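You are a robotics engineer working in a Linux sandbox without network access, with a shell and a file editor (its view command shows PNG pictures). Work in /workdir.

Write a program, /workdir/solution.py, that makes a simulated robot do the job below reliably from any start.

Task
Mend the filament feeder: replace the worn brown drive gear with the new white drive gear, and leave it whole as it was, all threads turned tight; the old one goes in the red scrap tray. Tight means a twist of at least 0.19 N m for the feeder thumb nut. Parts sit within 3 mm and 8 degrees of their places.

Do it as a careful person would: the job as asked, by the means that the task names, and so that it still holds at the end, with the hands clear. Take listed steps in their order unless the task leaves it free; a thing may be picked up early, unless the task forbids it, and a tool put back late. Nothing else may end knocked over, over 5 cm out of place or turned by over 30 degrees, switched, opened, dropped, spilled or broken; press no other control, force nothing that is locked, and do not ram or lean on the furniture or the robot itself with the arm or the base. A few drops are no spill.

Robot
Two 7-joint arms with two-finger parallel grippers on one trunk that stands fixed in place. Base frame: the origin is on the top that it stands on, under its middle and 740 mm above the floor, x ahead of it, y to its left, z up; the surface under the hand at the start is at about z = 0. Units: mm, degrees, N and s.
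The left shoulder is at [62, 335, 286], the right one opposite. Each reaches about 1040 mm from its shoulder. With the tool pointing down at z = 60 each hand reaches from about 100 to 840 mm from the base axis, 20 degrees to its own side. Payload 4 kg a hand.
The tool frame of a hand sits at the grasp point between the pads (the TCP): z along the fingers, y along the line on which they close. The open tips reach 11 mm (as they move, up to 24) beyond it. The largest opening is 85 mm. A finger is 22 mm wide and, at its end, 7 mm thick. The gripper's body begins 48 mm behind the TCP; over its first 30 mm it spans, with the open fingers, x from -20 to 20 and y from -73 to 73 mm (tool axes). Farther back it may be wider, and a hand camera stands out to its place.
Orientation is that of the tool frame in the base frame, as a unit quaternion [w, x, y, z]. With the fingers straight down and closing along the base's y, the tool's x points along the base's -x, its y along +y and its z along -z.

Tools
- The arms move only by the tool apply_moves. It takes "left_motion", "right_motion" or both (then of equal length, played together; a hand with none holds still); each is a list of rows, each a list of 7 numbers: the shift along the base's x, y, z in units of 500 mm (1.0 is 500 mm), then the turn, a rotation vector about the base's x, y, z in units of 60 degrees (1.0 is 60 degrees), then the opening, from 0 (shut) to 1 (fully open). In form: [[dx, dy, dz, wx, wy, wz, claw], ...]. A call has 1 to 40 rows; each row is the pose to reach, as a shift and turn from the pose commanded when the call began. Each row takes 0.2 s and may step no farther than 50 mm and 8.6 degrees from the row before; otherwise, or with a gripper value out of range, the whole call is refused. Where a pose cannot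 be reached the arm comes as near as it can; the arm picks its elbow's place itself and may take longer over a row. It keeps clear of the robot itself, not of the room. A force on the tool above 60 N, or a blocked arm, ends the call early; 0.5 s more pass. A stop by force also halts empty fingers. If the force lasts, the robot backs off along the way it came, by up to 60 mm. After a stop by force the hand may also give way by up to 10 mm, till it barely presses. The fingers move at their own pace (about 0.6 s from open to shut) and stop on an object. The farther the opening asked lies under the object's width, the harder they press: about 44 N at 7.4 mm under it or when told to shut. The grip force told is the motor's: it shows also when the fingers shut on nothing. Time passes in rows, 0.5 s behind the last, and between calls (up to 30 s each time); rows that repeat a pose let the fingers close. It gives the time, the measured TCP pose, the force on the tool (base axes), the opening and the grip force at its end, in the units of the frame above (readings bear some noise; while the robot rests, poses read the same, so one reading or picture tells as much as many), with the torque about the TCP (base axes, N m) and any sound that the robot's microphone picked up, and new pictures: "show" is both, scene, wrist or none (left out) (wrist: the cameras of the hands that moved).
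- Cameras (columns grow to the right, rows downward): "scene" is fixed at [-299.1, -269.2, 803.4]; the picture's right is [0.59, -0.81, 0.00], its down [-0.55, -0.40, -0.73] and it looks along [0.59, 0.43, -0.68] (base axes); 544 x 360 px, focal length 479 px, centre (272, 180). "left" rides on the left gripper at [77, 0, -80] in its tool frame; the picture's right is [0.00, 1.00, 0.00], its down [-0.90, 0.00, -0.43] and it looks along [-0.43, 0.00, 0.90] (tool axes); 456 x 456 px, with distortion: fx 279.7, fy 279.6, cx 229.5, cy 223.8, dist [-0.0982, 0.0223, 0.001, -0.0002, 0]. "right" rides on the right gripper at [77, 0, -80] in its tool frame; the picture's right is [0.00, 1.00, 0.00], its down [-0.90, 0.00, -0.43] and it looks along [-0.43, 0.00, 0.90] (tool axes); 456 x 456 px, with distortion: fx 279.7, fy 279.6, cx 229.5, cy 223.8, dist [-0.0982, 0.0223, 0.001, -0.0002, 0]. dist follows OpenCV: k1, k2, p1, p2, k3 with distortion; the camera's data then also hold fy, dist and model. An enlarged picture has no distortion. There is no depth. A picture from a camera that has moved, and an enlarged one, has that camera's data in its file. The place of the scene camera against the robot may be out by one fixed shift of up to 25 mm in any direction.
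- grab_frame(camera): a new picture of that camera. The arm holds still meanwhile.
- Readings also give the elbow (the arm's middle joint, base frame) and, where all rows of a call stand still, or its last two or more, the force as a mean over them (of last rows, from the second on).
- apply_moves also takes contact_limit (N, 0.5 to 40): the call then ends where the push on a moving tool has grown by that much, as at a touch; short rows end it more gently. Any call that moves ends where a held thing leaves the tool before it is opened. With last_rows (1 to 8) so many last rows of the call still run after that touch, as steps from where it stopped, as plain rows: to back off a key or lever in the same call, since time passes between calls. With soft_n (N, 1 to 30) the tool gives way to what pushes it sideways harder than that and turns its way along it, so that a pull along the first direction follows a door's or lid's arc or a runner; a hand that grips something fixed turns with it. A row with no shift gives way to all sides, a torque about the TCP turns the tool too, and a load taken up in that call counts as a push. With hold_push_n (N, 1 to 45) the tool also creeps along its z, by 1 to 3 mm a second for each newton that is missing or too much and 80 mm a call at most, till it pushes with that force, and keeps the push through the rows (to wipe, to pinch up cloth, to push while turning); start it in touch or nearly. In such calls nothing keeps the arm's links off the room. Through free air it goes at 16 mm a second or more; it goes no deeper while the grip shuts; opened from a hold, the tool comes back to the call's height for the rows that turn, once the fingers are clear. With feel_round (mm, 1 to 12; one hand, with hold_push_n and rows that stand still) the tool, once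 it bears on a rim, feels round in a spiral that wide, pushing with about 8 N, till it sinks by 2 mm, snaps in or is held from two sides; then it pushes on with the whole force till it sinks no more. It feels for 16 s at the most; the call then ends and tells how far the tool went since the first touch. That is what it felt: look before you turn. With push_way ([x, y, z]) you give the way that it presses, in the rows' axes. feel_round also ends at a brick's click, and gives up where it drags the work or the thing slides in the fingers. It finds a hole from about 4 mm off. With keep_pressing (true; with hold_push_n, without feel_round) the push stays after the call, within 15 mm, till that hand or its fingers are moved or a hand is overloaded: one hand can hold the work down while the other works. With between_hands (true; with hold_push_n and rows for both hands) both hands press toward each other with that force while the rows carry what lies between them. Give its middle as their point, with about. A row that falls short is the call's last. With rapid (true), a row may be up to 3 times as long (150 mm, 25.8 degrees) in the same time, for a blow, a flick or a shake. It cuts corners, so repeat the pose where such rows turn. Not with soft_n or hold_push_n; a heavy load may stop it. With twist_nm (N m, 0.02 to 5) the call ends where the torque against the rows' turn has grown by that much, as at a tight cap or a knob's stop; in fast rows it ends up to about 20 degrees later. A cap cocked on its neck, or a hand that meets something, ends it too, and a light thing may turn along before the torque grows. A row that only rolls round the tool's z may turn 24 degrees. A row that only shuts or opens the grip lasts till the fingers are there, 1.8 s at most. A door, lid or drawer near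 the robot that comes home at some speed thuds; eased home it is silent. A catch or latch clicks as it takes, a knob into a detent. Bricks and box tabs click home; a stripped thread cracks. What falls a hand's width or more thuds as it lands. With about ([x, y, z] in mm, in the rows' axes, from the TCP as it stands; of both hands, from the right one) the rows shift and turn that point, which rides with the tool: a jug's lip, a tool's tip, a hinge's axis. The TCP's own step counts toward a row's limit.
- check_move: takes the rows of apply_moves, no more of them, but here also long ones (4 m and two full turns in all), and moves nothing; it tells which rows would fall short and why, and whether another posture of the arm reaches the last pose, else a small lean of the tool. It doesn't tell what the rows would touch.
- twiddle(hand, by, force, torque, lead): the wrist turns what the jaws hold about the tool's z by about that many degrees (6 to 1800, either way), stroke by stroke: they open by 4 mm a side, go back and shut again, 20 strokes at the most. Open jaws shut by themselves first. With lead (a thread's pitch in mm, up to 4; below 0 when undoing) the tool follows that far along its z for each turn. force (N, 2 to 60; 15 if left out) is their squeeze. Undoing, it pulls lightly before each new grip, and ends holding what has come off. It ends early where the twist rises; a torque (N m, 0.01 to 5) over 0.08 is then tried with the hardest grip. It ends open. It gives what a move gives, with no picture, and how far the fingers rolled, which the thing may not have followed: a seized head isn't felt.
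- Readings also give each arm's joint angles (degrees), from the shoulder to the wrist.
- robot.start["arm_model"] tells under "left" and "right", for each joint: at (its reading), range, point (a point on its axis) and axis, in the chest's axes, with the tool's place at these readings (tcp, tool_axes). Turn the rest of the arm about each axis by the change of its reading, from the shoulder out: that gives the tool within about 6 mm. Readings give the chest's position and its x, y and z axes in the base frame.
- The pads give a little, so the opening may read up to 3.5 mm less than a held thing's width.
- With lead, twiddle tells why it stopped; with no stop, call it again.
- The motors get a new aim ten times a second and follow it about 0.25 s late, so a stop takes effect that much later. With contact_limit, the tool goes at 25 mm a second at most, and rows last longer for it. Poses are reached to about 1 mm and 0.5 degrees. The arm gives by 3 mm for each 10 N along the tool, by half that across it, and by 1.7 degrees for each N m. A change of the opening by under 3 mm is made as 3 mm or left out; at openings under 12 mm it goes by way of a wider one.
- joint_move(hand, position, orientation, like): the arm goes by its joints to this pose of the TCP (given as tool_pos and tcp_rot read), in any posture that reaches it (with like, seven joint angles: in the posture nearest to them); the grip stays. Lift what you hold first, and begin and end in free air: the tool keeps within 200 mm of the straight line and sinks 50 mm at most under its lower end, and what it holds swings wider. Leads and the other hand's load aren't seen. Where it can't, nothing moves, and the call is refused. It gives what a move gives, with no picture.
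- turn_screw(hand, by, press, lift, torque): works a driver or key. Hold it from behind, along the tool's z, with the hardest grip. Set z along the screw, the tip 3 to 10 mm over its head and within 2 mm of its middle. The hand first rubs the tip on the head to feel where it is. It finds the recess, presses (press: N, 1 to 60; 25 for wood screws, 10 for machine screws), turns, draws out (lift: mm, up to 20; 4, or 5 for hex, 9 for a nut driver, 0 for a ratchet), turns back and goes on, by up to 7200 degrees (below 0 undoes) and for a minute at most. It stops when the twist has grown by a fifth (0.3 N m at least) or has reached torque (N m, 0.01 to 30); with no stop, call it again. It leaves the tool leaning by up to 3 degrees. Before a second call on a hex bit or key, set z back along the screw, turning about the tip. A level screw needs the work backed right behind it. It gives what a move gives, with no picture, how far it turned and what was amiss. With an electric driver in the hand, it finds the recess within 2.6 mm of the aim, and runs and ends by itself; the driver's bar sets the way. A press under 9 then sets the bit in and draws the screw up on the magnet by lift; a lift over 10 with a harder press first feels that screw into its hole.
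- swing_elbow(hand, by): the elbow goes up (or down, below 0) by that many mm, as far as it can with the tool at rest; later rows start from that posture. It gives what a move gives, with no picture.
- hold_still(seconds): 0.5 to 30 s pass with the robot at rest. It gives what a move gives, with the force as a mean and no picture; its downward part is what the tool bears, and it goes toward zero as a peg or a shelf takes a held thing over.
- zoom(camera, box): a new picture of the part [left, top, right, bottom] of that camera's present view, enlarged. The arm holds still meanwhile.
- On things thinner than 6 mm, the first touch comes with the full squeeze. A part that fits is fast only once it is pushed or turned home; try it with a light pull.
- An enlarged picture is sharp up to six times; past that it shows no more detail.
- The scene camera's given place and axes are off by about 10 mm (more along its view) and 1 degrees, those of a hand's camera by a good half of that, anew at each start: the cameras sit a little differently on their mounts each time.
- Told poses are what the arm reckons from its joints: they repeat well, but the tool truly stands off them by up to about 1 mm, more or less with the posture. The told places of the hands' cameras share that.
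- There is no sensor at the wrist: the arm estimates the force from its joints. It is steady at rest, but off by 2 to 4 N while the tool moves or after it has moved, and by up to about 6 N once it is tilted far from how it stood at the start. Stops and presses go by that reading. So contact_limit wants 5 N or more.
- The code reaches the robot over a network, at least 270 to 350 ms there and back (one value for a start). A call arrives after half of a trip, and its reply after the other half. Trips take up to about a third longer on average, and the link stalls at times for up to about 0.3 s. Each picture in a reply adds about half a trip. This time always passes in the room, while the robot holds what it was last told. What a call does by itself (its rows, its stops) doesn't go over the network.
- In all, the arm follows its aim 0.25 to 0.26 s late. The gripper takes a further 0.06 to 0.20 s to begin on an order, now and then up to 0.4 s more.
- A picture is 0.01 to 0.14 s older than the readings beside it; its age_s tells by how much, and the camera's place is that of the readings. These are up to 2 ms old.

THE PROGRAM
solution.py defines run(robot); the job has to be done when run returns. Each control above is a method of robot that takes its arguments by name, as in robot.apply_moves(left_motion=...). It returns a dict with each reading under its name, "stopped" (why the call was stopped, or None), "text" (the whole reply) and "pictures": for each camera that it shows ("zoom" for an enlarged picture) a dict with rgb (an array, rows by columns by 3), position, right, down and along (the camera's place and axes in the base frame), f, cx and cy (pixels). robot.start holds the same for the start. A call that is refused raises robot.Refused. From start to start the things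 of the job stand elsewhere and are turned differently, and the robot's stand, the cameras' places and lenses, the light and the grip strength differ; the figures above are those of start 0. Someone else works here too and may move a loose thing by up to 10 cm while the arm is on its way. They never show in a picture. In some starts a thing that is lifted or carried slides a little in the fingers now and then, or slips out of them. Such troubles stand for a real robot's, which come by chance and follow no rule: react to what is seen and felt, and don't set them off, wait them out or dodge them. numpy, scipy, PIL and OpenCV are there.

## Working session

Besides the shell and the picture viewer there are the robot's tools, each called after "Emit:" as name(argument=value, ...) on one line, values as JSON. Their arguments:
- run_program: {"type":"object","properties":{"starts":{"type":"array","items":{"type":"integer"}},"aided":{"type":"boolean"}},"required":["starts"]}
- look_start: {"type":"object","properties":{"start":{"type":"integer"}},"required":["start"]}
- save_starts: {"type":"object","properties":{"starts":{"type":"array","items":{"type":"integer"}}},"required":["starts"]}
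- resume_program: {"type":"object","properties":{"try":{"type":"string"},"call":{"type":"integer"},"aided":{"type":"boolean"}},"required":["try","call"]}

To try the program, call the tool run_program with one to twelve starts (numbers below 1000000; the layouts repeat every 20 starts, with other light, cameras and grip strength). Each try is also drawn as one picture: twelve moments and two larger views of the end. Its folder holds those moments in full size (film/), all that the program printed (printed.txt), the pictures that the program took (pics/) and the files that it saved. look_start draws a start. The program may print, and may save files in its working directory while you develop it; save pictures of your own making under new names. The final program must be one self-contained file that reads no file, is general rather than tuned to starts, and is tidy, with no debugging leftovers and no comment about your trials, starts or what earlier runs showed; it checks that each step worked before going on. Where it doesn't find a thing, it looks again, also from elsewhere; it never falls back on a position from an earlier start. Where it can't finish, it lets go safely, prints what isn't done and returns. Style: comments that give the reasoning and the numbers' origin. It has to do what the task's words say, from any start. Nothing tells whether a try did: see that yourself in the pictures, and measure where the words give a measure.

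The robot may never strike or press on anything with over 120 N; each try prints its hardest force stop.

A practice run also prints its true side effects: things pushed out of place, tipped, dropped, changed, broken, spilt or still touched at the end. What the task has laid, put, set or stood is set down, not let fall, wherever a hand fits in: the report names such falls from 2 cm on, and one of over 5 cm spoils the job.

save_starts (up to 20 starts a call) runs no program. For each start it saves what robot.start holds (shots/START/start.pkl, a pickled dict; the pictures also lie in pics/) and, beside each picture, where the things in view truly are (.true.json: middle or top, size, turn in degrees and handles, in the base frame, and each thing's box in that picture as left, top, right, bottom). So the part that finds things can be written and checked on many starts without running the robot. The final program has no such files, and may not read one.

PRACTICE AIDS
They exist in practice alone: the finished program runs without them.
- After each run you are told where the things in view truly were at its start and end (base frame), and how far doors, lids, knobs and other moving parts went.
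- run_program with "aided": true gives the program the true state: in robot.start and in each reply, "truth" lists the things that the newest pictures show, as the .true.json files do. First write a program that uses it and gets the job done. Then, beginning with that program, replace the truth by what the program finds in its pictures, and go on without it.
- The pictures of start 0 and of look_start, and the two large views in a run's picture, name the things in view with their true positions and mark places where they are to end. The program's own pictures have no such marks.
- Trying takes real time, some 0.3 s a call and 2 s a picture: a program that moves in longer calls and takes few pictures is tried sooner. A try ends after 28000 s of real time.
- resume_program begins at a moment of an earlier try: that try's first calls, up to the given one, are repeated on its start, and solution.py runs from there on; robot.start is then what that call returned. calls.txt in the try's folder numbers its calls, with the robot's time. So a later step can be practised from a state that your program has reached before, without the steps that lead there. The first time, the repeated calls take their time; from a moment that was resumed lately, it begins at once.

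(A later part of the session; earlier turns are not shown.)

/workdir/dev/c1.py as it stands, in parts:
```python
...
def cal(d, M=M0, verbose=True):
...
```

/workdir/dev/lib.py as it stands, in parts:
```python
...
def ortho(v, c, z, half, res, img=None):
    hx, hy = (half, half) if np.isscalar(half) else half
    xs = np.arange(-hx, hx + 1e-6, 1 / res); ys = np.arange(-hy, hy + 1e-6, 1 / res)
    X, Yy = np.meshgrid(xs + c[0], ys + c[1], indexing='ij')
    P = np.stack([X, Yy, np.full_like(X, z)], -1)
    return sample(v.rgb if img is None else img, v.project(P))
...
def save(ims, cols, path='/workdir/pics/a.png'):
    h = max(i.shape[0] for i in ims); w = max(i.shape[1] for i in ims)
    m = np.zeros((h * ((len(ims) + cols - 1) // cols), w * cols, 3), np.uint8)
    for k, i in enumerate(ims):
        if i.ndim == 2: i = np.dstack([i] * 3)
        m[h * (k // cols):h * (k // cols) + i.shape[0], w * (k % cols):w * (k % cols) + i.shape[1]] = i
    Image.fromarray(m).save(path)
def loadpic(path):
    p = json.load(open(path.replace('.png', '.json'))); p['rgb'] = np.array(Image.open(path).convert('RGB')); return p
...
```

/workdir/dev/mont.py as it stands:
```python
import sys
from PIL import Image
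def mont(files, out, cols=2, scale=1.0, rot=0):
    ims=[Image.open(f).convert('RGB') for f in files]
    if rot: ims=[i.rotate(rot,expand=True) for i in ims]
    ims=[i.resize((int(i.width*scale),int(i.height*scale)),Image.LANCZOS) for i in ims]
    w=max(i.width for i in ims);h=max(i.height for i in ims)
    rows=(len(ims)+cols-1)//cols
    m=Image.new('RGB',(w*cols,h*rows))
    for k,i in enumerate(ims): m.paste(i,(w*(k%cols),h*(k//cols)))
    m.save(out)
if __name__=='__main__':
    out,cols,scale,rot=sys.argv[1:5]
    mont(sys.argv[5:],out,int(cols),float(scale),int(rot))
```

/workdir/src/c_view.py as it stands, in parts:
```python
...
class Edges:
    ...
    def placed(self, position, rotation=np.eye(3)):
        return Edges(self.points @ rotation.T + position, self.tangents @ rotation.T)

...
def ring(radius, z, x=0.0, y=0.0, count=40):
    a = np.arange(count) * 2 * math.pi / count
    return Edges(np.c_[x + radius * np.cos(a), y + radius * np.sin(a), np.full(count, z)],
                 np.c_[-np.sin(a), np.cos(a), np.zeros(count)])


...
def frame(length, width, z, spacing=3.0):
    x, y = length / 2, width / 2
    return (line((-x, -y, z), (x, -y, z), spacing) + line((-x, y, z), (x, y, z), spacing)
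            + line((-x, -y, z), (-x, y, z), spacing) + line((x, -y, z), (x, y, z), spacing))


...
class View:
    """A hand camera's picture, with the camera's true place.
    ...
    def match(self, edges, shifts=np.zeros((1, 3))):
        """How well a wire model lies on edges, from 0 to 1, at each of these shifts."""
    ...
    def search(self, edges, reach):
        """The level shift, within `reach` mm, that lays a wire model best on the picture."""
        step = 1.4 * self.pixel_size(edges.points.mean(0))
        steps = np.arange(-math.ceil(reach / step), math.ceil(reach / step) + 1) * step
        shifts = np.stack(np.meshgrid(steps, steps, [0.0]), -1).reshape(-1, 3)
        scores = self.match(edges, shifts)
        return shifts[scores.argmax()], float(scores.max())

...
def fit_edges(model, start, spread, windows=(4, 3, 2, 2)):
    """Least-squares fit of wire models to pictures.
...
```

View /workdir/start0/pics/000_scene.png

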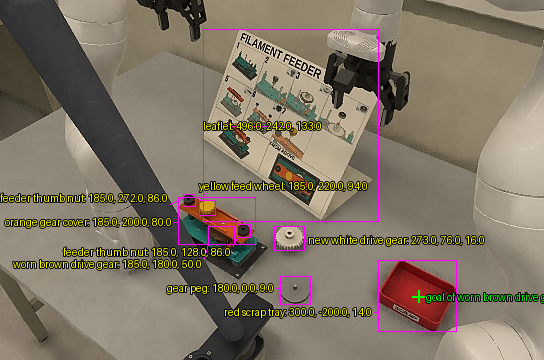

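```bash
cd /workdir; cat dev/e11.py; cat dev/e13.py; python3 -c "
exec(open('dev/lib.py').read())
ims=[]
for f in sorted(glob.glob('runs/013_*/data.pkl'))[:4]:
    d=pickle.load(open(f,'rb'))
    ims+= [p['rgb'] for p in d['survey']]
save(ims,3)
print(d['truth'])
"
```

```text
import pickle
def pose(b, lean=0): return rz(b - 180) @ ry(-lean) @ DOWN
def run(robot):
    L = Arm(robot, 'left'); R = Arm(robot, 'right')
    data = {'truth': {}, 'survey': [], 'cal': []}
    def note(r):
        for t in r.get('truth', []): data['truth'][t['name'] + str(t.get('centre'))] = t
    note(robot.start)
    L.go([*L.p[:2], 400]); L.go([330, 560, 400])
    R.go([*R.p[:2], 380])
    for y in (-230, 0, 230):
        Rm = pose(170, -25.5)
        R.go(np.array([230, y, 440.]) - Rm @ CAM, Rm, show='wrist'); note(R.last); pass
        data['survey'].append(R.last['pictures']['right'])
    c = [t for t in data['truth'].values() if 'cover' in t['name']][0]['centre']
    R.go([c[0], c[1], 300], pose(100))
    for b, z in ((100, 270), (90, 175), (30, 175), (-30, 175), (-90, 175), (-90, 270), (0, 270)):
        R.go([c[0], c[1], z], pose(b))
        h = 165 if z < 200 else 120
        yc = 224 if z < 200 else 165
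        r = robot.zoom(camera='right', box=[229 - h, yc - h, 229 + h, yc + h]); note(r)
        p = r['pictures']['zoom']; p['tool'] = (R.pos(), R.rot()); data['cal'].append(p)
    r = robot.zoom(camera='right', box=[0, 0, 456, 456]); data['full'] = r['pictures']['zoom']
    pickle.dump(data, open('data.pkl', 'wb'))
import pickle
def pose(b, lean=0): return rz(b - 180) @ ry(-lean) @ DOWN
def run(robot):
    R = Arm(robot, 'right'); R.g = 0.5
    R.go([185, 200, 200], pose(90)); R.sync()
    data = {'truth': {}, 'cal': []}
    for u, z, b in ((0, 260, 90), (60, 175, 85), (60, 175, 10), (0, 175, -75), (-60, 175, 10), (-60, 175, 100), (0, 260, -75)):
        R.go([185, 200 + u, z], pose((b + yawof(R.R) + 180) / 2 if 0 else b), g=1)
        h = 165 if z < 200 else 120
        yc = 224 if z < 200 else 165
        r = robot.zoom(camera='right', box=[229 - h, yc - h, 229 + h, yc + h]); data['cal'].append(r['pictures']['zoom'])
        for t in r['truth']: data['truth'][t['name'] + str(t.get('centre'))] = t
    pickle.dump(data, open('data.pkl', 'wb'))
    R.go([185, 272, 150], pose(60), g=0.5); R.sync()
    R.go([185, 272, 106.5], pose(60), step=15)
    for tq in (0.35, 0.45, 0.6, 1.0, 2.0):
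        r = robot.twiddle(hand='right', by=200, force=15, lead=1.0, torque=tq)
        R.last = r; R.sync(); R.say('tw %.2f' % tq); brief(r)
        print([t['yaw'] for t in robot.grab_frame(camera='right')['truth'] if 'nut' in t['name'] and t['centre'][2] > 50])
{'new white drive gear[277.0, 30.0, 16.0]': {'name': 'new white drive gear', 'centre': [277.0, 30.0, 16.0], 'size': [64.0, 63.0, 32.0], 'yaw': 103.0, 'tilt': 0, 'foot_top_z': [0.0, 32.0]}, 'orange gear cover[185.0, 200.0, 80.0]': {'name': 'orange gear cover', 'centre': [185.0, 200.0, 80.0], 'size': [168.0, 40.0, 12.0], 'yaw': -90.0, 'tilt': 0, 'foot_top_z': [74.0, 86.0]}, 'feeder thumb nut[185.0, 272.0, 86.0]': {'name': 'feeder thumb nut', 'centre': [185.0, 272.0, 86.0], 'size': [25.0, 25.0, 14.0], 'yaw': -90.0, 'tilt': 0, 'foot_top_z': [79.0, 93.0]}, 'feeder thumb nut[185.0, 128.0, 86.0]': {'name': 'feeder thumb nut', 'centre': [185.0, 128.0, 86.0], 'size': [25.0, 25.0, 14.0], 'yaw': -90.0, 'tilt': 0, 'foot_top_z': [79.0, 93.0]}, 'yellow feed wheel[185.0, 220.0, 94.0]': {'name': 'yellow feed wheel', 'centre': [185.0, 220.0, 94.0], 'size': [32.0, 32.0, 19.0], 'yaw': -90.0, 'tilt': 0, 'foot_top_z': [84.0, 103.0]}, 'worn brown drive gear[185.0, 180.0, 50.0]': {'name': 'worn brown drive gear', 'centre': [185.0, 180.0, 50.0], 'size': [64.0, 63.0, 32.0], 'yaw': -90.0, 'tilt': 0, 'foot_top_z': [34.0, 66.0]}, 'red scrap tray insideNone': {'name': 'red scrap tray inside', 'top': [300.0, -200.0, 4.0], 'size': [110.0, 90.0], 'yaw': -90.0}, 'leaflet[463.0, 156.0, 133.0]': {'name': 'leaflet', 'centre': [463.0, 156.0, 133.0], 'size': [420.0, 193.0, 265.0], 'yaw': -80.0, 'tilt': 0, 'foot_top_z': [0.0, 265.0]}, 'gear peg[180.0, 0.0, 9.0]': {'name': 'gear peg', 'centre': [180.0, 0.0, 9.0], 'size': [60.0, 60.0, 18.0], 'yaw': -90.0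, 'tilt': 0, 'foot_top_z': [0.0, 18.0]}, 'red scrap tray[300.0, -200.0, 14.0]': {'name': 'red scrap tray', 'centre': [300.0, -200.0, 14.0], 'size': [120.0, 100.0, 28.0], 'yaw': -90.0, 'tilt': 0, 'foot_top_z': [0.0, 28.0]}}
```

View /workdir/pics/a.png

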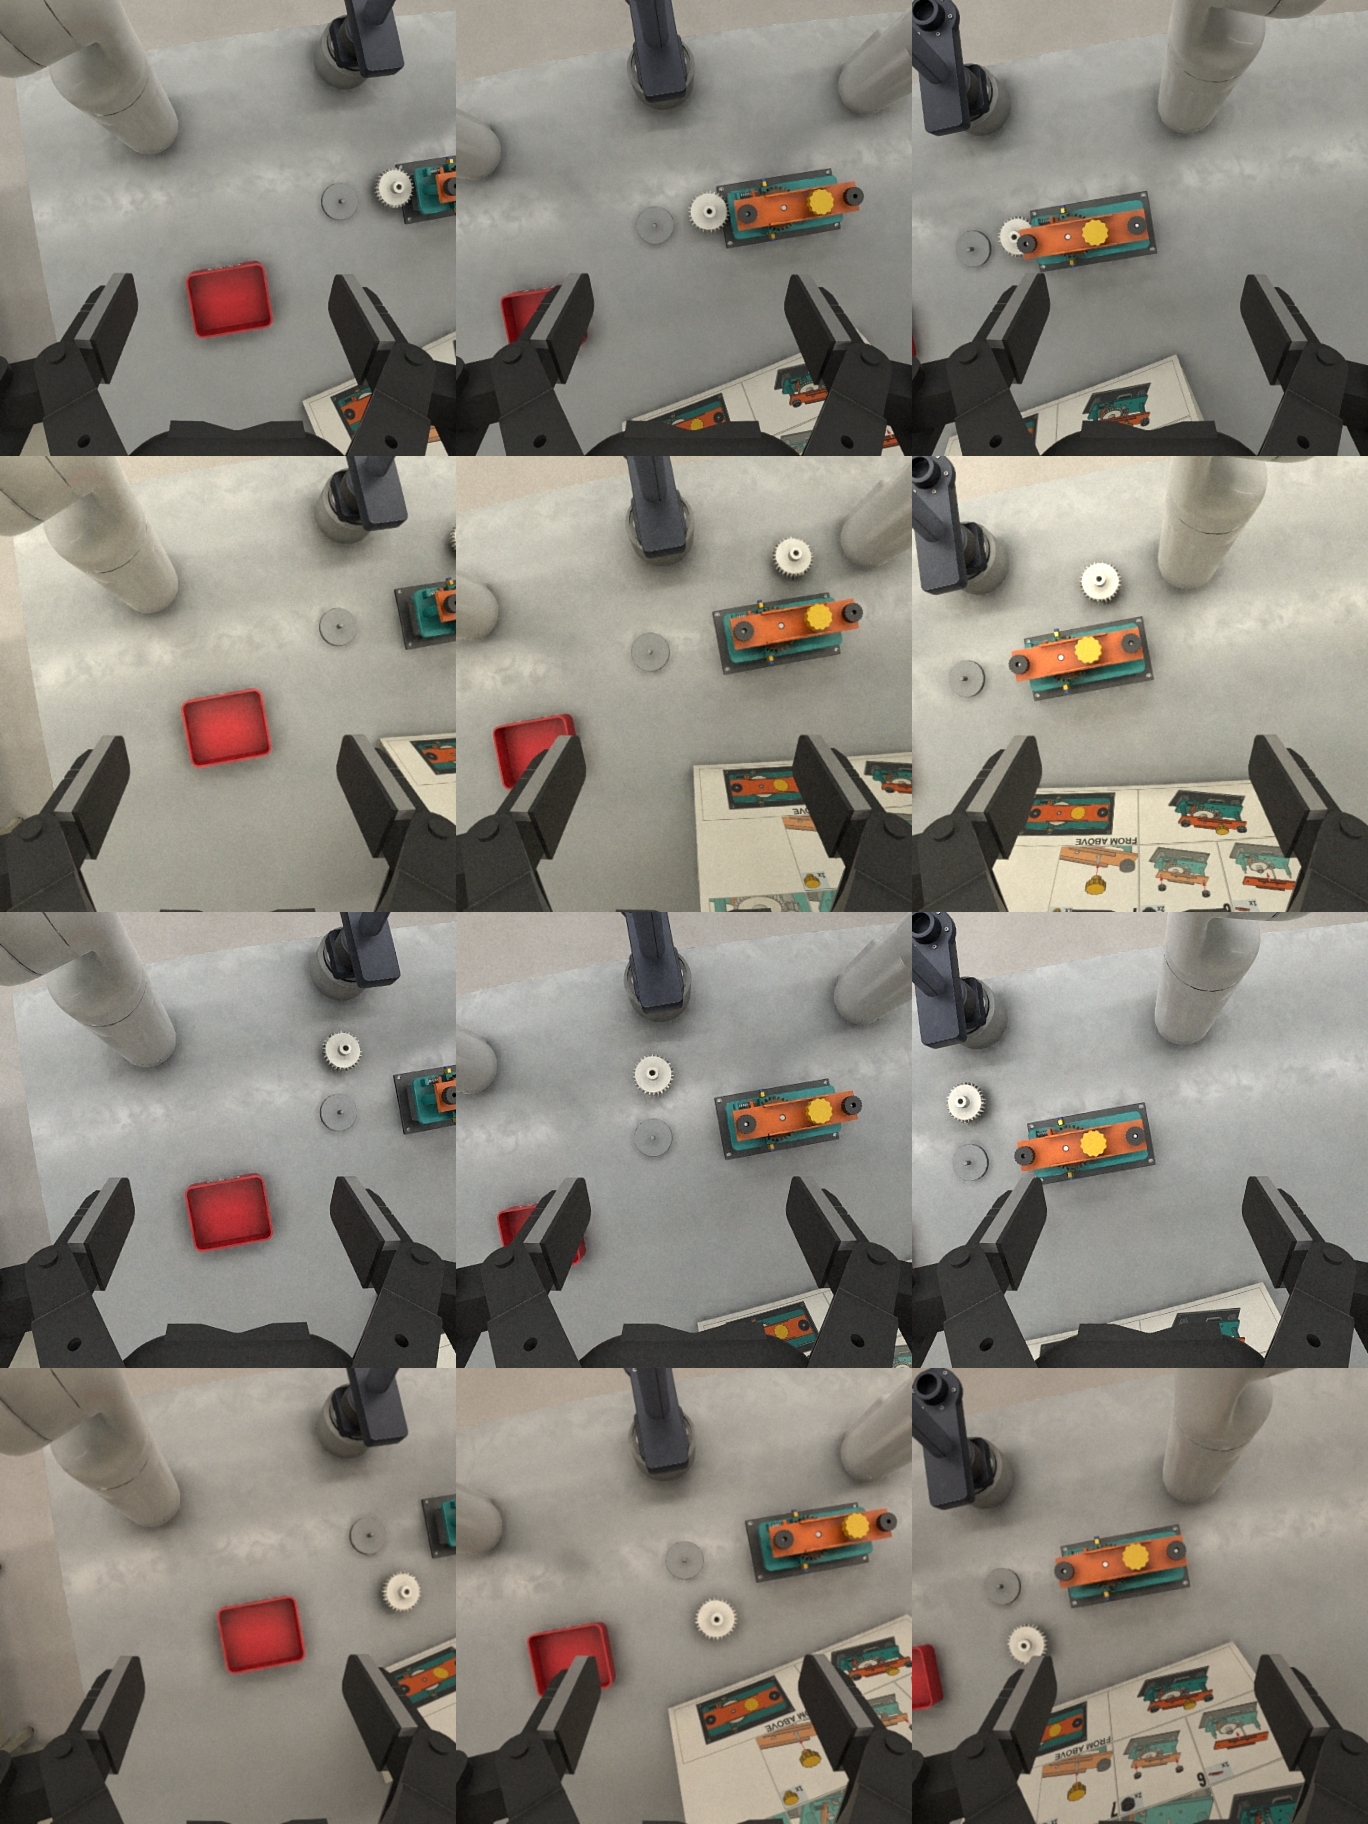

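```bash
cd /workdir; python3 -c "
import json,glob
for s in range(20):
    T={}
    for f in glob.glob('shots/%d/pics/*.true.json'%s):
        j=json.load(open(f))
        j=j if isinstance(j,list) else j.get('things',j)
        for t in j:
            if 'centre' in t: T[t['name']]=t
    def g(n):
        t=T.get(n); return '-' if t is None else '(%d,%d,%d)y%d t%s'%(*t['centre'],t['yaw'],t.get('tilt'))
    print(s,'cov',g('orange gear cover'),'new',g('new white drive gear'),'peg',g('gear peg'),'tray',g('red scrap tray'),'leaf',g('leaflet'), [n for n in T if not any(k in n for k in ('cover','drive gear','peg','tray','leaflet','nut','wheel'))])
"; for r in 005 006 007 008 009; do echo $r; ls runs/${r}_start0/pics/*zoom.png | xargs -n1 basename | tr '\n' ' '; echo; done
```

```text
0 cov (185,200,80)y-90 t0 new (273,76,16)y160 t0 peg (180,0,9)y-90 t0 tray (300,-200,14)y-90 t0 leaf (496,242,133)y-100 t0 []
1 cov (185,200,80)y-90 t0 new (304,44,16)y-86 t0 peg (180,0,9)y-90 t0 tray (300,-200,14)y-90 t0 leaf (504,150,133)y-97 t0 ['steel pinion']
2 cov (235,200,80)y-90 t0 new (378,126,16)y-60 t0 peg (344,88,9)y-94 t0 tray (350,-200,14)y-90 t0 leaf (599,253,133)y-97 t0 []
3 cov (235,150,80)y-90 t0 new (359,104,16)y159 t0 peg (230,-50,9)y-90 t0 tray (350,-250,14)y-90 t0 leaf (619,287,133)y-101 t0 ['steel pinion']
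4 cov (235,50,80)y-90 t0 new (100,-126,16)y-144 t0 peg (230,-150,9)y-90 t0 tray (350,-350,14)y-90 t0 leaf (630,-62,133)y-93 t0 []
5 cov (135,50,80)y-90 t0 new (213,-134,16)y-152 t0 peg (130,-150,9)y-90 t0 tray - leaf (492,-65,133)y-80 t0 ['steel pinion']
6 cov (235,150,80)y-90 t0 new (151,2,16)y-85 t0 peg (230,-50,9)y-90 t0 tray (350,-250,14)y-90 t0 leaf (544,133,133)y-74 t0 []
7 cov (235,50,80)y-90 t0 new (347,-195,16)y22 t0 peg (230,-150,9)y-90 t0 tray (350,-350,14)y-90 t0 leaf (554,103,133)y-109 t0 []
8 cov (235,100,80)y-90 t0 new (135,-169,16)y-161 t0 peg (230,-100,9)y-90 t0 tray (350,-300,14)y-90 t0 leaf (528,18,133)y-104 t0 []
9 cov (235,200,80)y-90 t0 new (369,38,16)y-13 t0 peg (230,0,9)y-90 t0 tray (350,-200,14)y-90 t0 leaf (528,311,133)y-90 t0 []
10 cov (235,150,80)y-90 t0 new (105,29,16)y107 t0 peg (230,-50,9)y-90 t0 tray (350,-250,14)y-90 t0 leaf (602,94,133)y-95 t0 []
11 cov (235,150,80)y-90 t0 new (223,36,16)y82 t0 peg (230,-50,9)y-90 t0 tray (350,-250,14)y-90 t0 leaf (593,65,133)y-77 t0 []
12 cov (185,150,80)y-90 t0 new (75,191,16)y67 t0 peg (180,-50,9)y-90 t0 tray (300,-250,14)y-90 t0 leaf (489,179,133)y-98 t0 []
13 cov (235,150,80)y-90 t0 new (107,72,16)y-142 t0 peg (230,-50,9)y-90 t0 tray (350,-250,14)y-90 t0 leaf (576,273,133)y-83 t0 []
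14 cov (235,150,80)y-90 t0 new - peg (230,-50,9)y-90 t0 tray (350,-250,14)y-90 t0 leaf (619,182,133)y-86 t0 []
15 cov (185,200,80)y-90 t0 new (85,112,16)y77 t0 peg (180,0,9)y-90 t0 tray (300,-200,14)y-90 t0 leaf (486,123,133)y-81 t0 []
16 cov (235,50,80)y-90 t0 new (92,-124,16)y-34 t0 peg (230,-150,9)y-90 t0 tray (350,-350,14)y-90 t0 leaf (578,128,133)y-92 t0 []
17 cov (185,200,80)y-90 t0 new (277,30,16)y103 t0 peg (180,0,9)y-90 t0 tray (300,-200,14)y-90 t0 leaf (463,156,133)y-80 t0 []
18 cov (185,50,80)y-90 t0 new (257,-182,16)y87 t0 peg (180,-150,9)y-90 t0 tray (300,-350,14)y-90 t0 leaf (524,-56,133)y-78 t0 ['steel pinion']
19 cov (185,150,80)y-90 t0 new (314,74,16)y-106 t0 peg (180,-50,9)y-90 t0 tray (300,-250,14)y-90 t0 leaf (583,186,133)y-97 t0 []
005
076_zoom.png 
006
092_zoom.png 094_zoom.png 097_zoom.png 099_zoom.png 104_zoom.png 106_zoom.png 108_zoom.png 111_zoom.png 
007
119_zoom.png 122_zoom.png 132_zoom.png 135_zoom.png 144_zoom.png 146_zoom.png 148_zoom.png 150_zoom.png 152_zoom.png 156_zoom.png 
008
158_zoom.png 160_zoom.png 162_zoom.png 171_zoom.png 173_zoom.png 199_zoom.png 204_zoom.png 206_zoom.png 
009
208_zoom.png 222_zoom.png 226_zoom.png 228_zoom.png 
```

```bash
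cd /workdir; cat > dev/c2.py <<'EOF'
exec(open('/workdir/dev/c1.py').read().split("if __name__")[0])
d=pickle.load(open('runs/015_start0/data.pkl','rb'))
M1 = frame(168, 40, 79) + ring(4.5, 79, -20, count=24) + ring(15.3, 103, 20) + ring(12, 93, 72)
x,views=cal(d,M1)
np.save('dev/mount0.npy',x)
save([ortho(views[k], x[6:8], z, (60, 110), 4) for k, z in ((1, 79), (4, 79), (0, 4), (6, 4))], 2)
EOF
python3 dev/c2.py
```

```text
[185.0, 199.0, 80.0] [ -2.97  -3.55   4.04   0.6   -0.26  -0.55 184.13 199.53  90.16] [0.68, 0.64, 0.49, 0.67, 0.39, 0.39, 0.68]
```

View /workdir/pics/a.png

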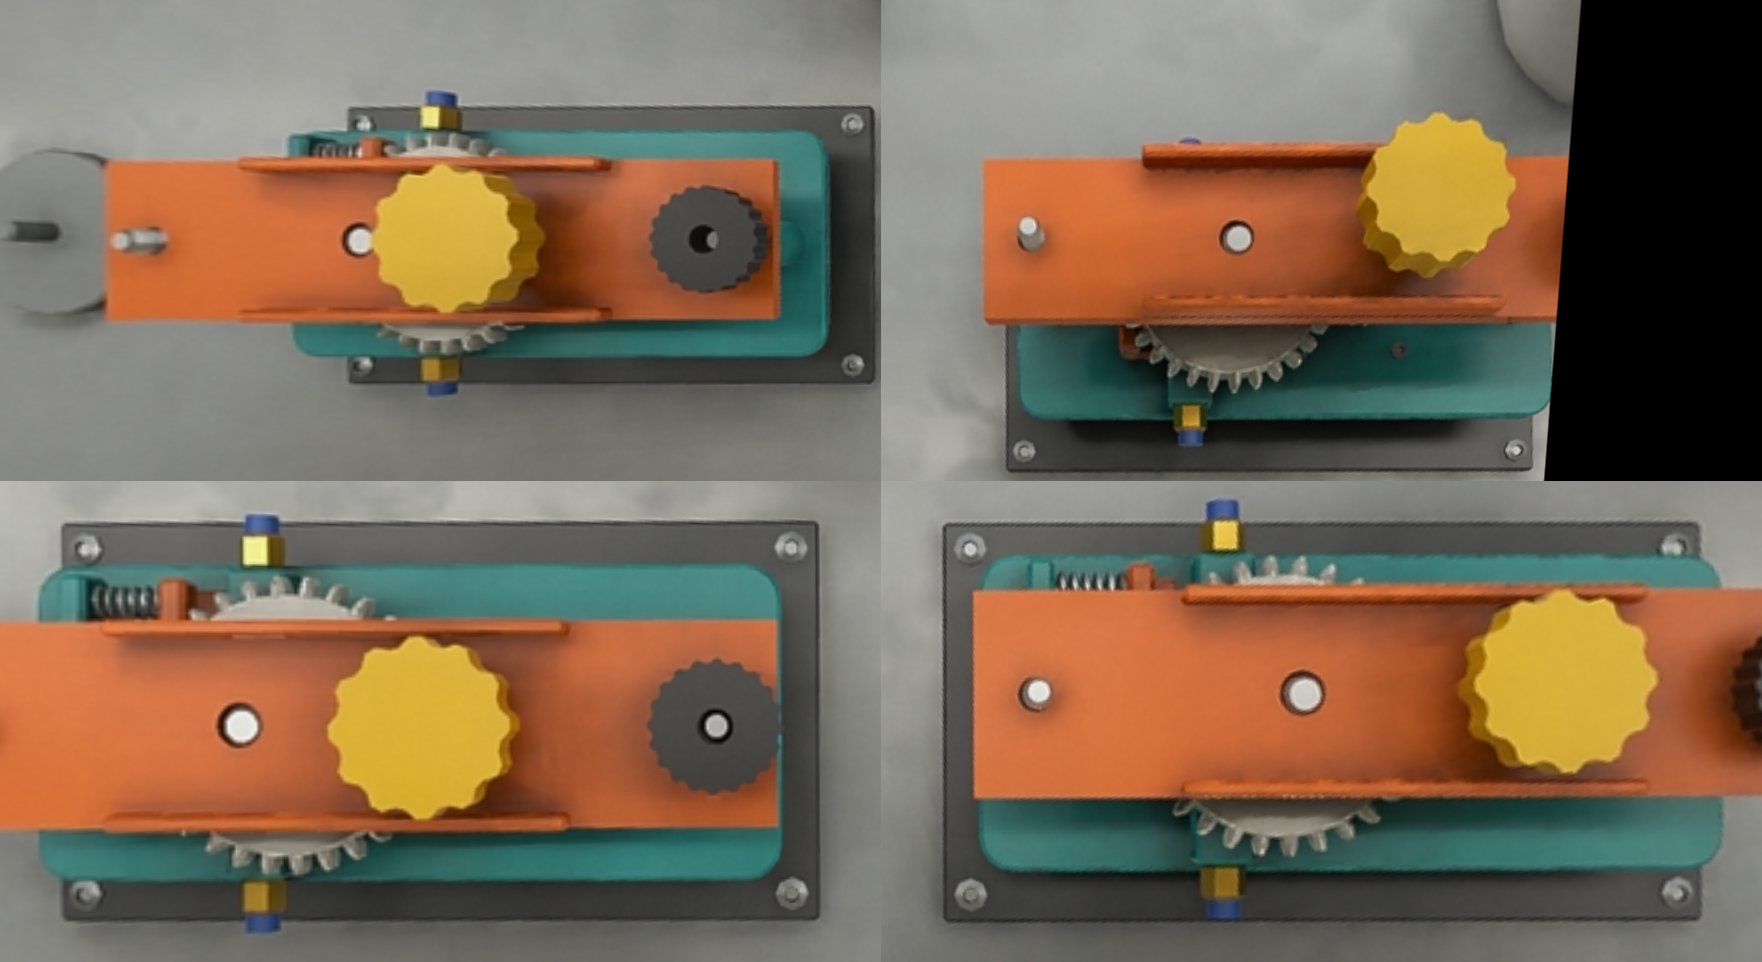

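```bash
cd /workdir; python3 dev/mont.py pics/a.png 4 1 0 runs/006_start0/pics/*zoom.png runs/007_start0/pics/1[1-3]*zoom.png;  python3 dev/mont.py pics/b.png 4 1 0 runs/007_start0/pics/1[4-5]*zoom.png runs/008_start0/pics/1*zoom.png
```

```text
(no output)
```

View /workdir/pics/a.png

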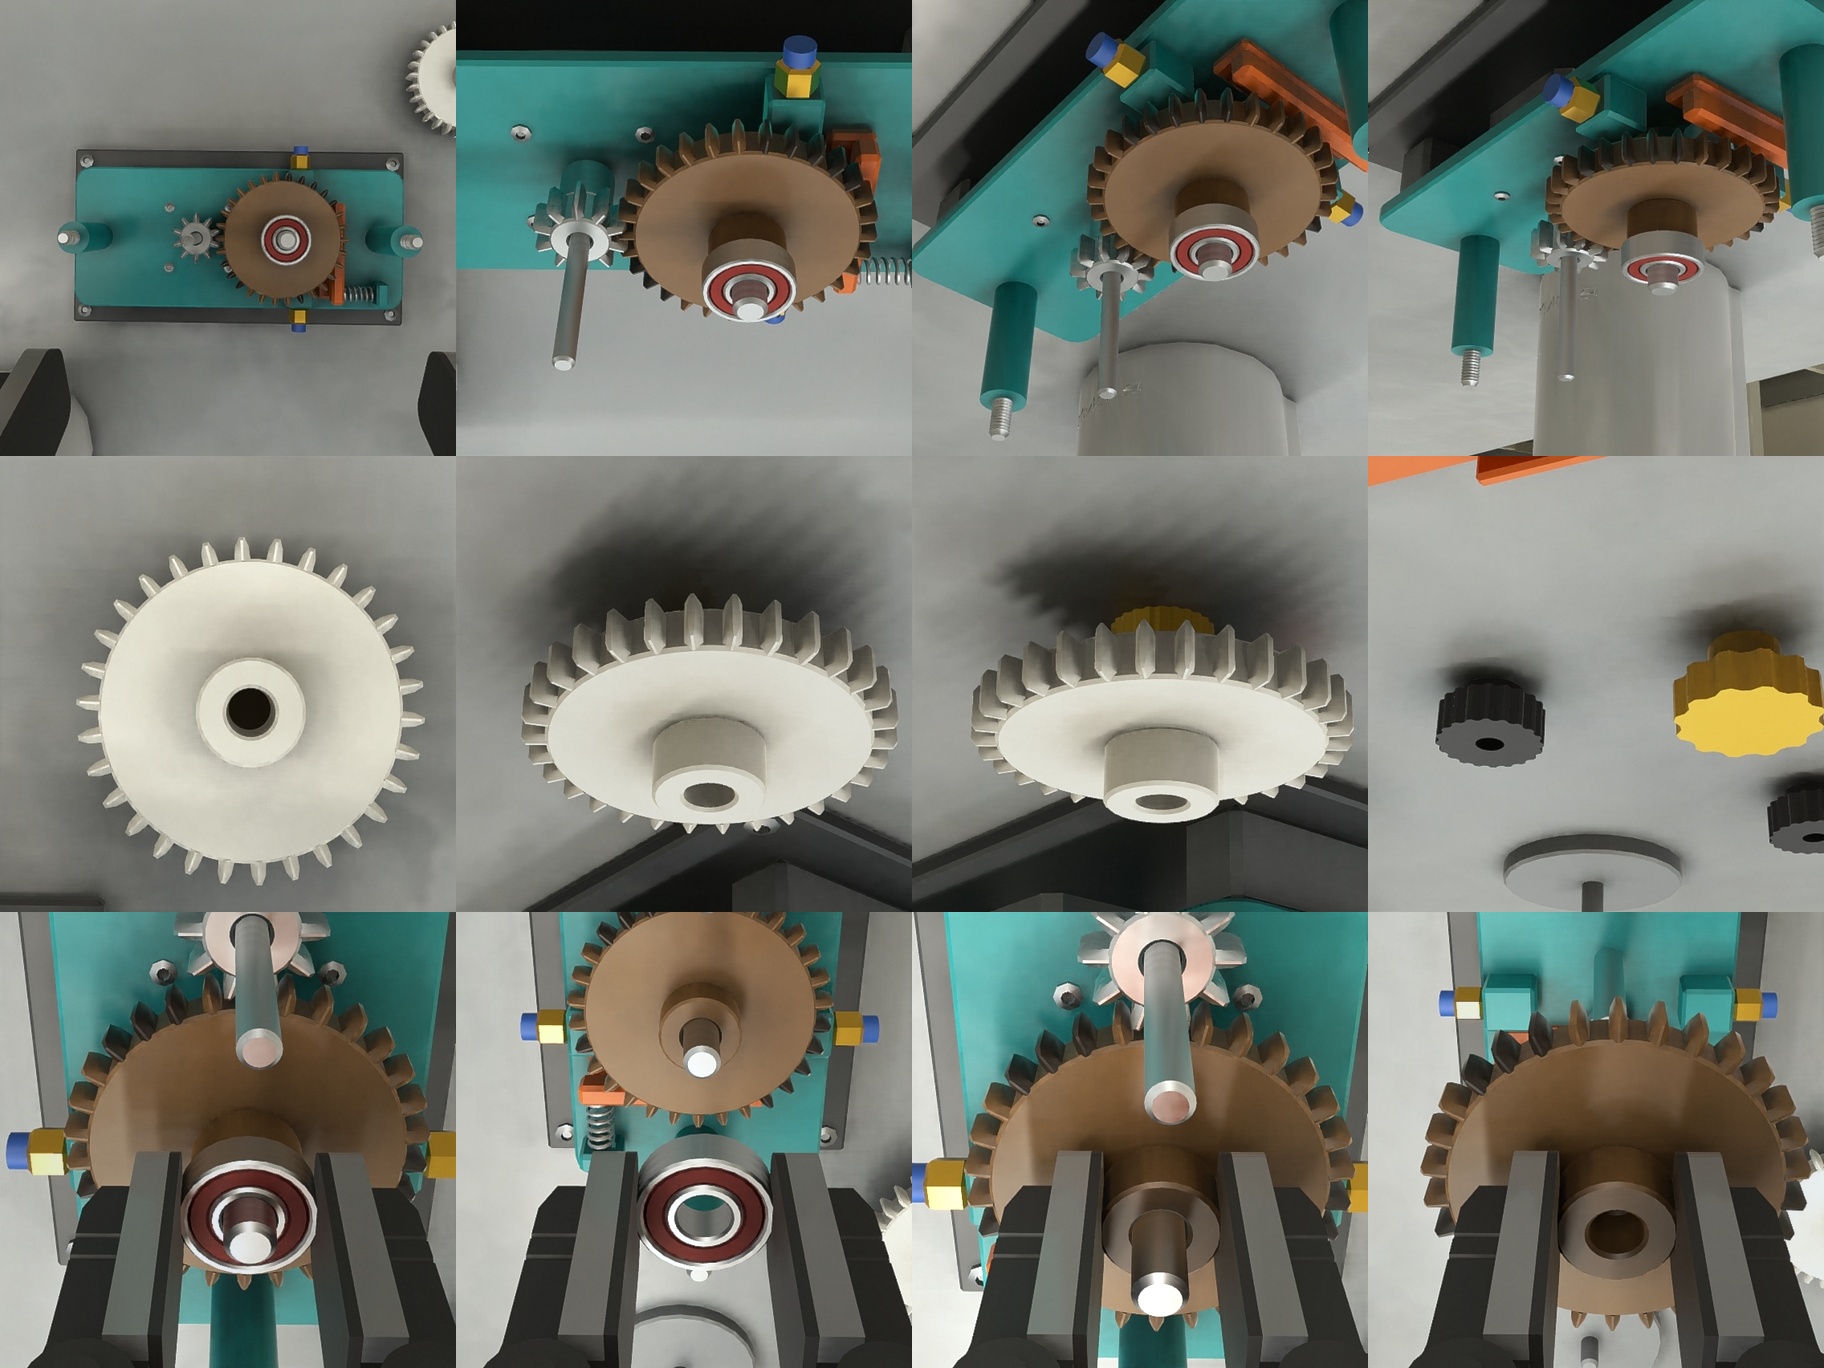

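View /workdir/pics/b.png

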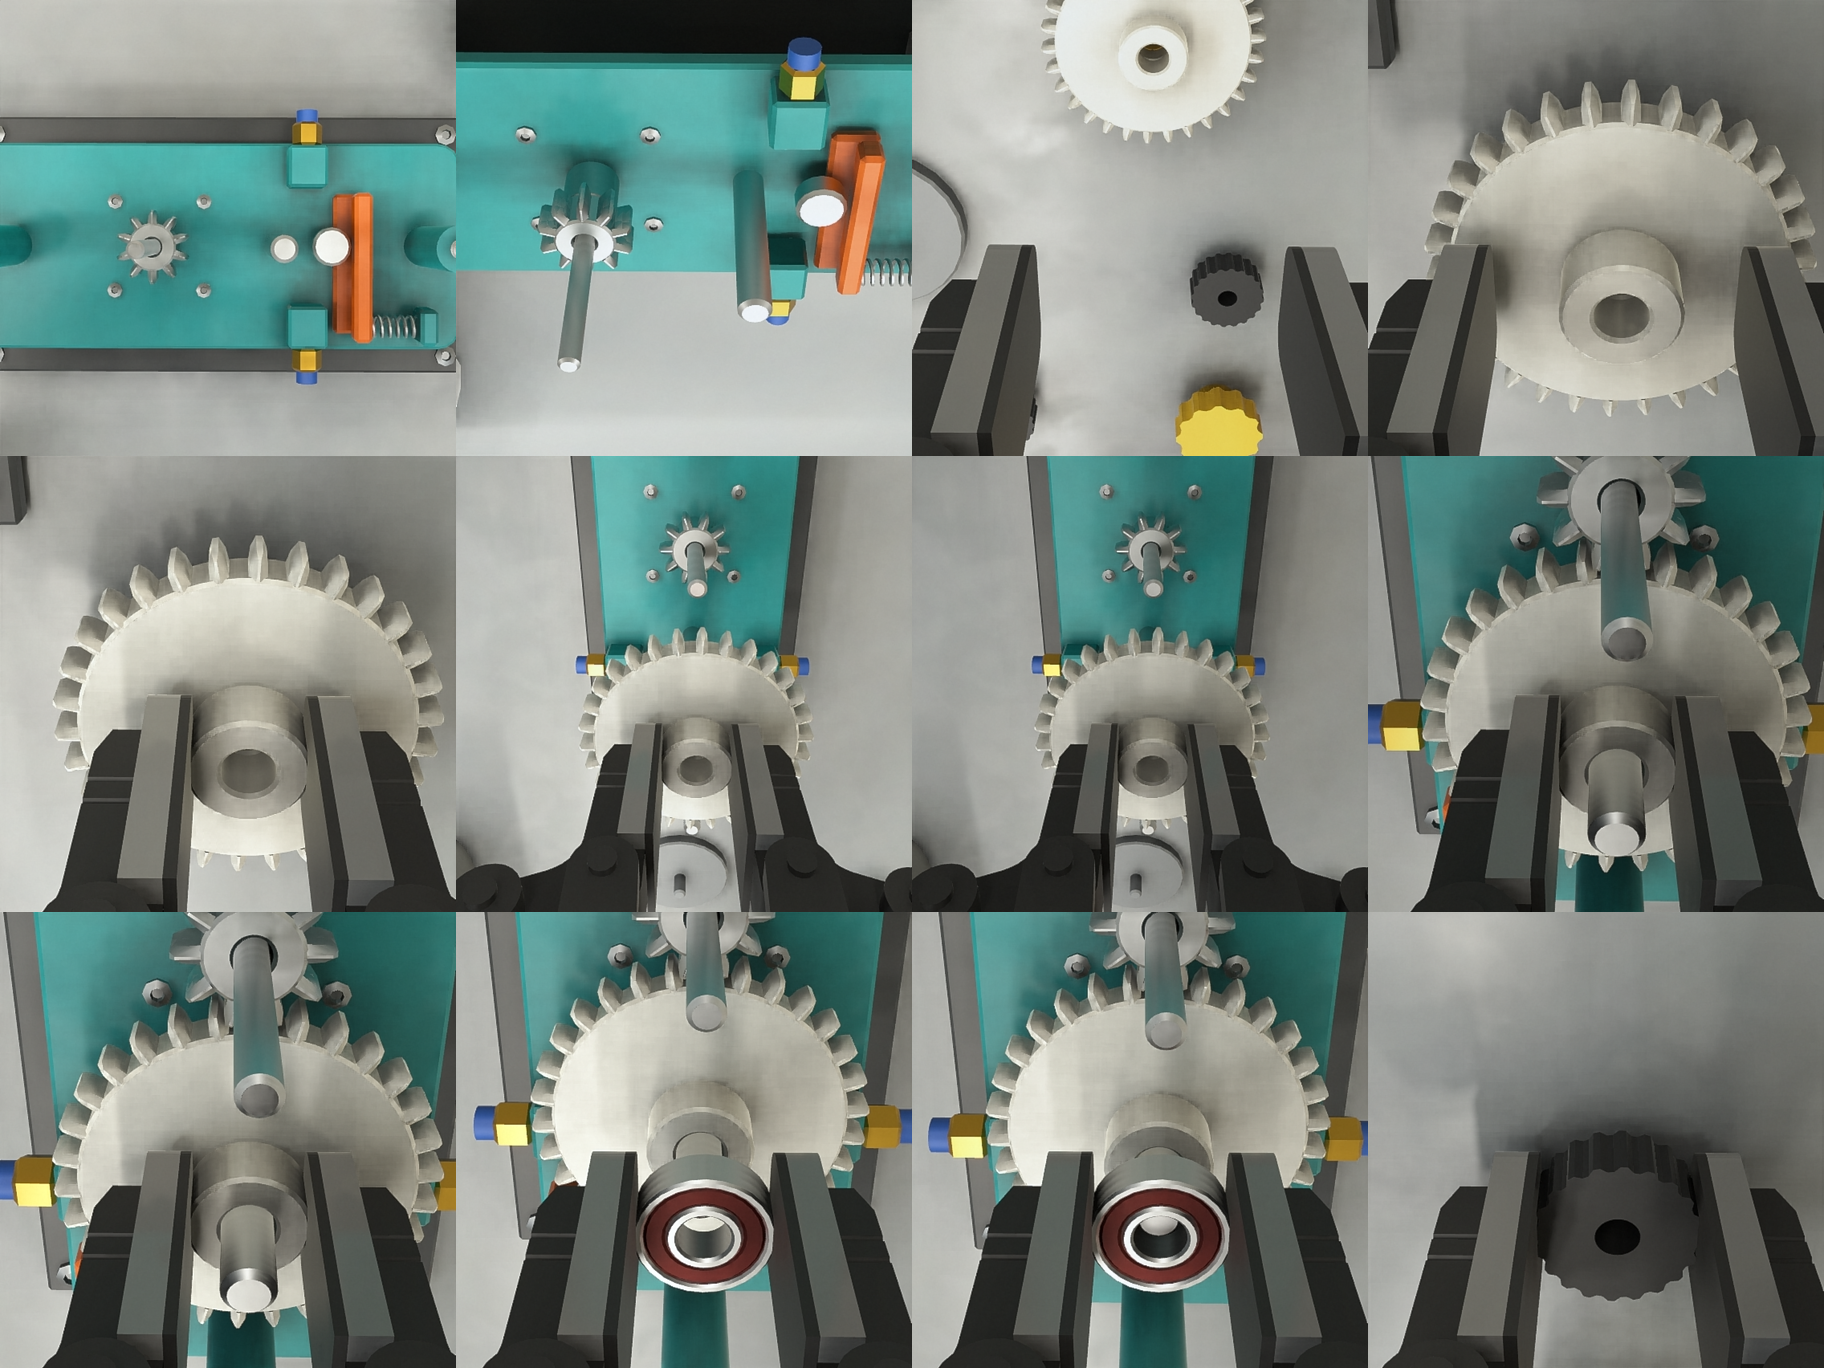

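```bash
cd /workdir; cat > dev/m1.py <<'EOF'
exec(open('/workdir/dev/lib.py').read())
import sys
mt=np.load('dev/mount0.npy')[:6]
def V(run,n): return View(loadpic('runs/%s_start0/pics/%03d_zoom.png'%(run,n)),mt)
def fitring(views,c,r,z,win=(5,3,2,2),zs=5):
    x=fit_edges(lambda x:[(v,ring(x[2],x[3],x[0],x[1],60)) for v in views],[c[0],c[1],r,z],np.array([3,3,3,zs]),win)
    print('  ring',r,z,'->',np.round(x,2),[round(float(v.match(ring(x[2],x[3],x[0],x[1],60))[0]),2) for v in views]); return x
def profile(v,c,z,rmax):
    rs=np.arange(1,rmax,0.1); s=np.array([v.match(ring(r,z,c[0],c[1],60))[0] for r in rs])
    pk=[(round(r,1),round(float(a),2)) for i,(r,a) in enumerate(zip(rs,s)) if 0<i<len(rs)-1 and a>s[i-1] and a>=s[i+1] and a>0.3]
    print('  z',z,[(float(a),b) for a,b in pk])
if __name__=='__main__':
    g=[V('006',n) for n in (104,106,108)]+[V('007',150)]
    print('gear')
    M=ring(4.2,32)+ring(9.4,31.5)+ring(27.5,22)
    for v in g:
        s,sc=v.search(M.placed([273,76,0]),6); print(s,sc)
    x=fitring(g,(273,76),4.2,32,(10,6,3,2)); fitring(g,x,27.5,22,(10,6,3,2)); fitring(g,x,9.5,31.5,(6,3,2));fitring(g,x,8.7,32,(3,2))
    profile(g[0],x,32,12); profile(g[0],x,22,34); profile(g[3],x,32,12)
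    print('bearing')
    b=[V('006',n) for n in (92,94,97,99)]
    for v in b:
        s,sc=v.search((ring(11,73)+ring(9.3,73)+ring(6,73)).placed([185,180,0]),6); print(s,sc)
    x=fitring(b[1:],(184.5,180),9.3,73,(6,3,2)); profile(b[1],x,x[3],13); profile(b[2],x,x[3],13)
    print('shaft'); 
    s=[V('007',n) for n in (144,146)]+b[1:]
    x=fitring(s,(184.5,180),3,78,(6,3,2)); profile(s[0],x,x[3],6)
    x=fitring(s,(184.5,220),1.8,98,(6,3,2)); profile(s[1],x,x[3],6)
    print('stud'); x=fitring([b[0],b[2],b[3]],(184.5,272),2,86,(6,3,2)); profile(b[2],x,x[3],6);x=fitring([b[0],b[2],b[3]],x,6.5,74,(6,3,2))
    print('pinion'); x=fitring(s,(184.5,220),7,57,(6,3,2)); profile(s[0],x,x[3],14)
    save([ortho(g[0],(273,76),22,36,10),ortho(s[0],(184.5,190),57,36,10)],2)
EOF
python3 dev/m1.py
```

```text
gear
[-1.21898261  0.          0.        ] 0.6348987130601405
[-0.46149432  0.46149432  0.        ] 0.5554333461986298
[0. 0. 0.] 0.5448268222991255
[-0.21368857 -0.21368857  0.        ] 0.49320596548673884
  ring 4.2 32 -> [272.8   76.04   4.1   32.05] [0.6, 0.85, 0.67, 0.77]
  ring 27.5 22 -> [272.68  76.07  27.22  22.27] [0.22, 0.51, 0.39, 0.42]
  ring 9.5 31.5 -> [272.79  76.06   9.36  32.05] [0.29, 0.42, 0.56, 0.47]
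  ring 8.7 32 -> [272.77  75.91   8.74  32.38] [0.3, 0.29, 0.65, 0.39]
  z 32 [(3.6, 0.77), (4.8, 0.41)]
  z 22 [(4.0, 0.71), (5.2, 0.36)]
  z 32 [(4.2, 0.77), (9.3, 0.49)]
bearing
[-1.20535525 -0.60267763  0.        ] 0.8568925704406083
[-0.63995152 -0.31997576  0.        ] 0.7129632294632491
[-0.33631135 -0.67262269  0.        ] 0.7191772738354337
[ 0.         -1.10229784  0.        ] 0.6439373657853994
  ring 9.3 73 -> [184.26 179.51   9.41  72.89] [0.78, 0.77, 0.76]
  z 72.8875350120153 [(4.4, 0.61), (6.0, 0.67), (9.4, 0.78), (10.0, 0.71), (10.2, 0.71), (10.8, 0.76)]
  z 72.8875350120153 [(4.6, 0.58), (6.0, 0.67), (9.5, 0.77), (10.8, 0.76)]
shaft
  ring 3 78 -> [184.02 179.51   3.91  77.93] [0.71, 0.6, 0.62, 0.56, 0.38]
  z 77.93033314663863 [(3.6, 0.75)]
  ring 1.8 98 -> [183.99 219.34   1.83  96.94] [0.27, 0.1, 0.1, 0.01, 0.01]
  z 96.94136064039502 []
stud
  ring 2 86 -> [183.67 271.06   1.95  85.57] [0.84, 0.25, 0.19]
  z 85.56882887455485 []
  ring 6.5 74 -> [184.21 271.37   6.93  73.74] [0.45, 0.58, 0.53]
pinion
  ring 7 57 -> [183.88 219.95   7.03  57.08] [0.49, 0.59, 0.64, 0.43, 0.35]
  z 57.08487107990782 [(3.0, 0.54), (3.6, 0.5), (7.1, 0.49)]
```

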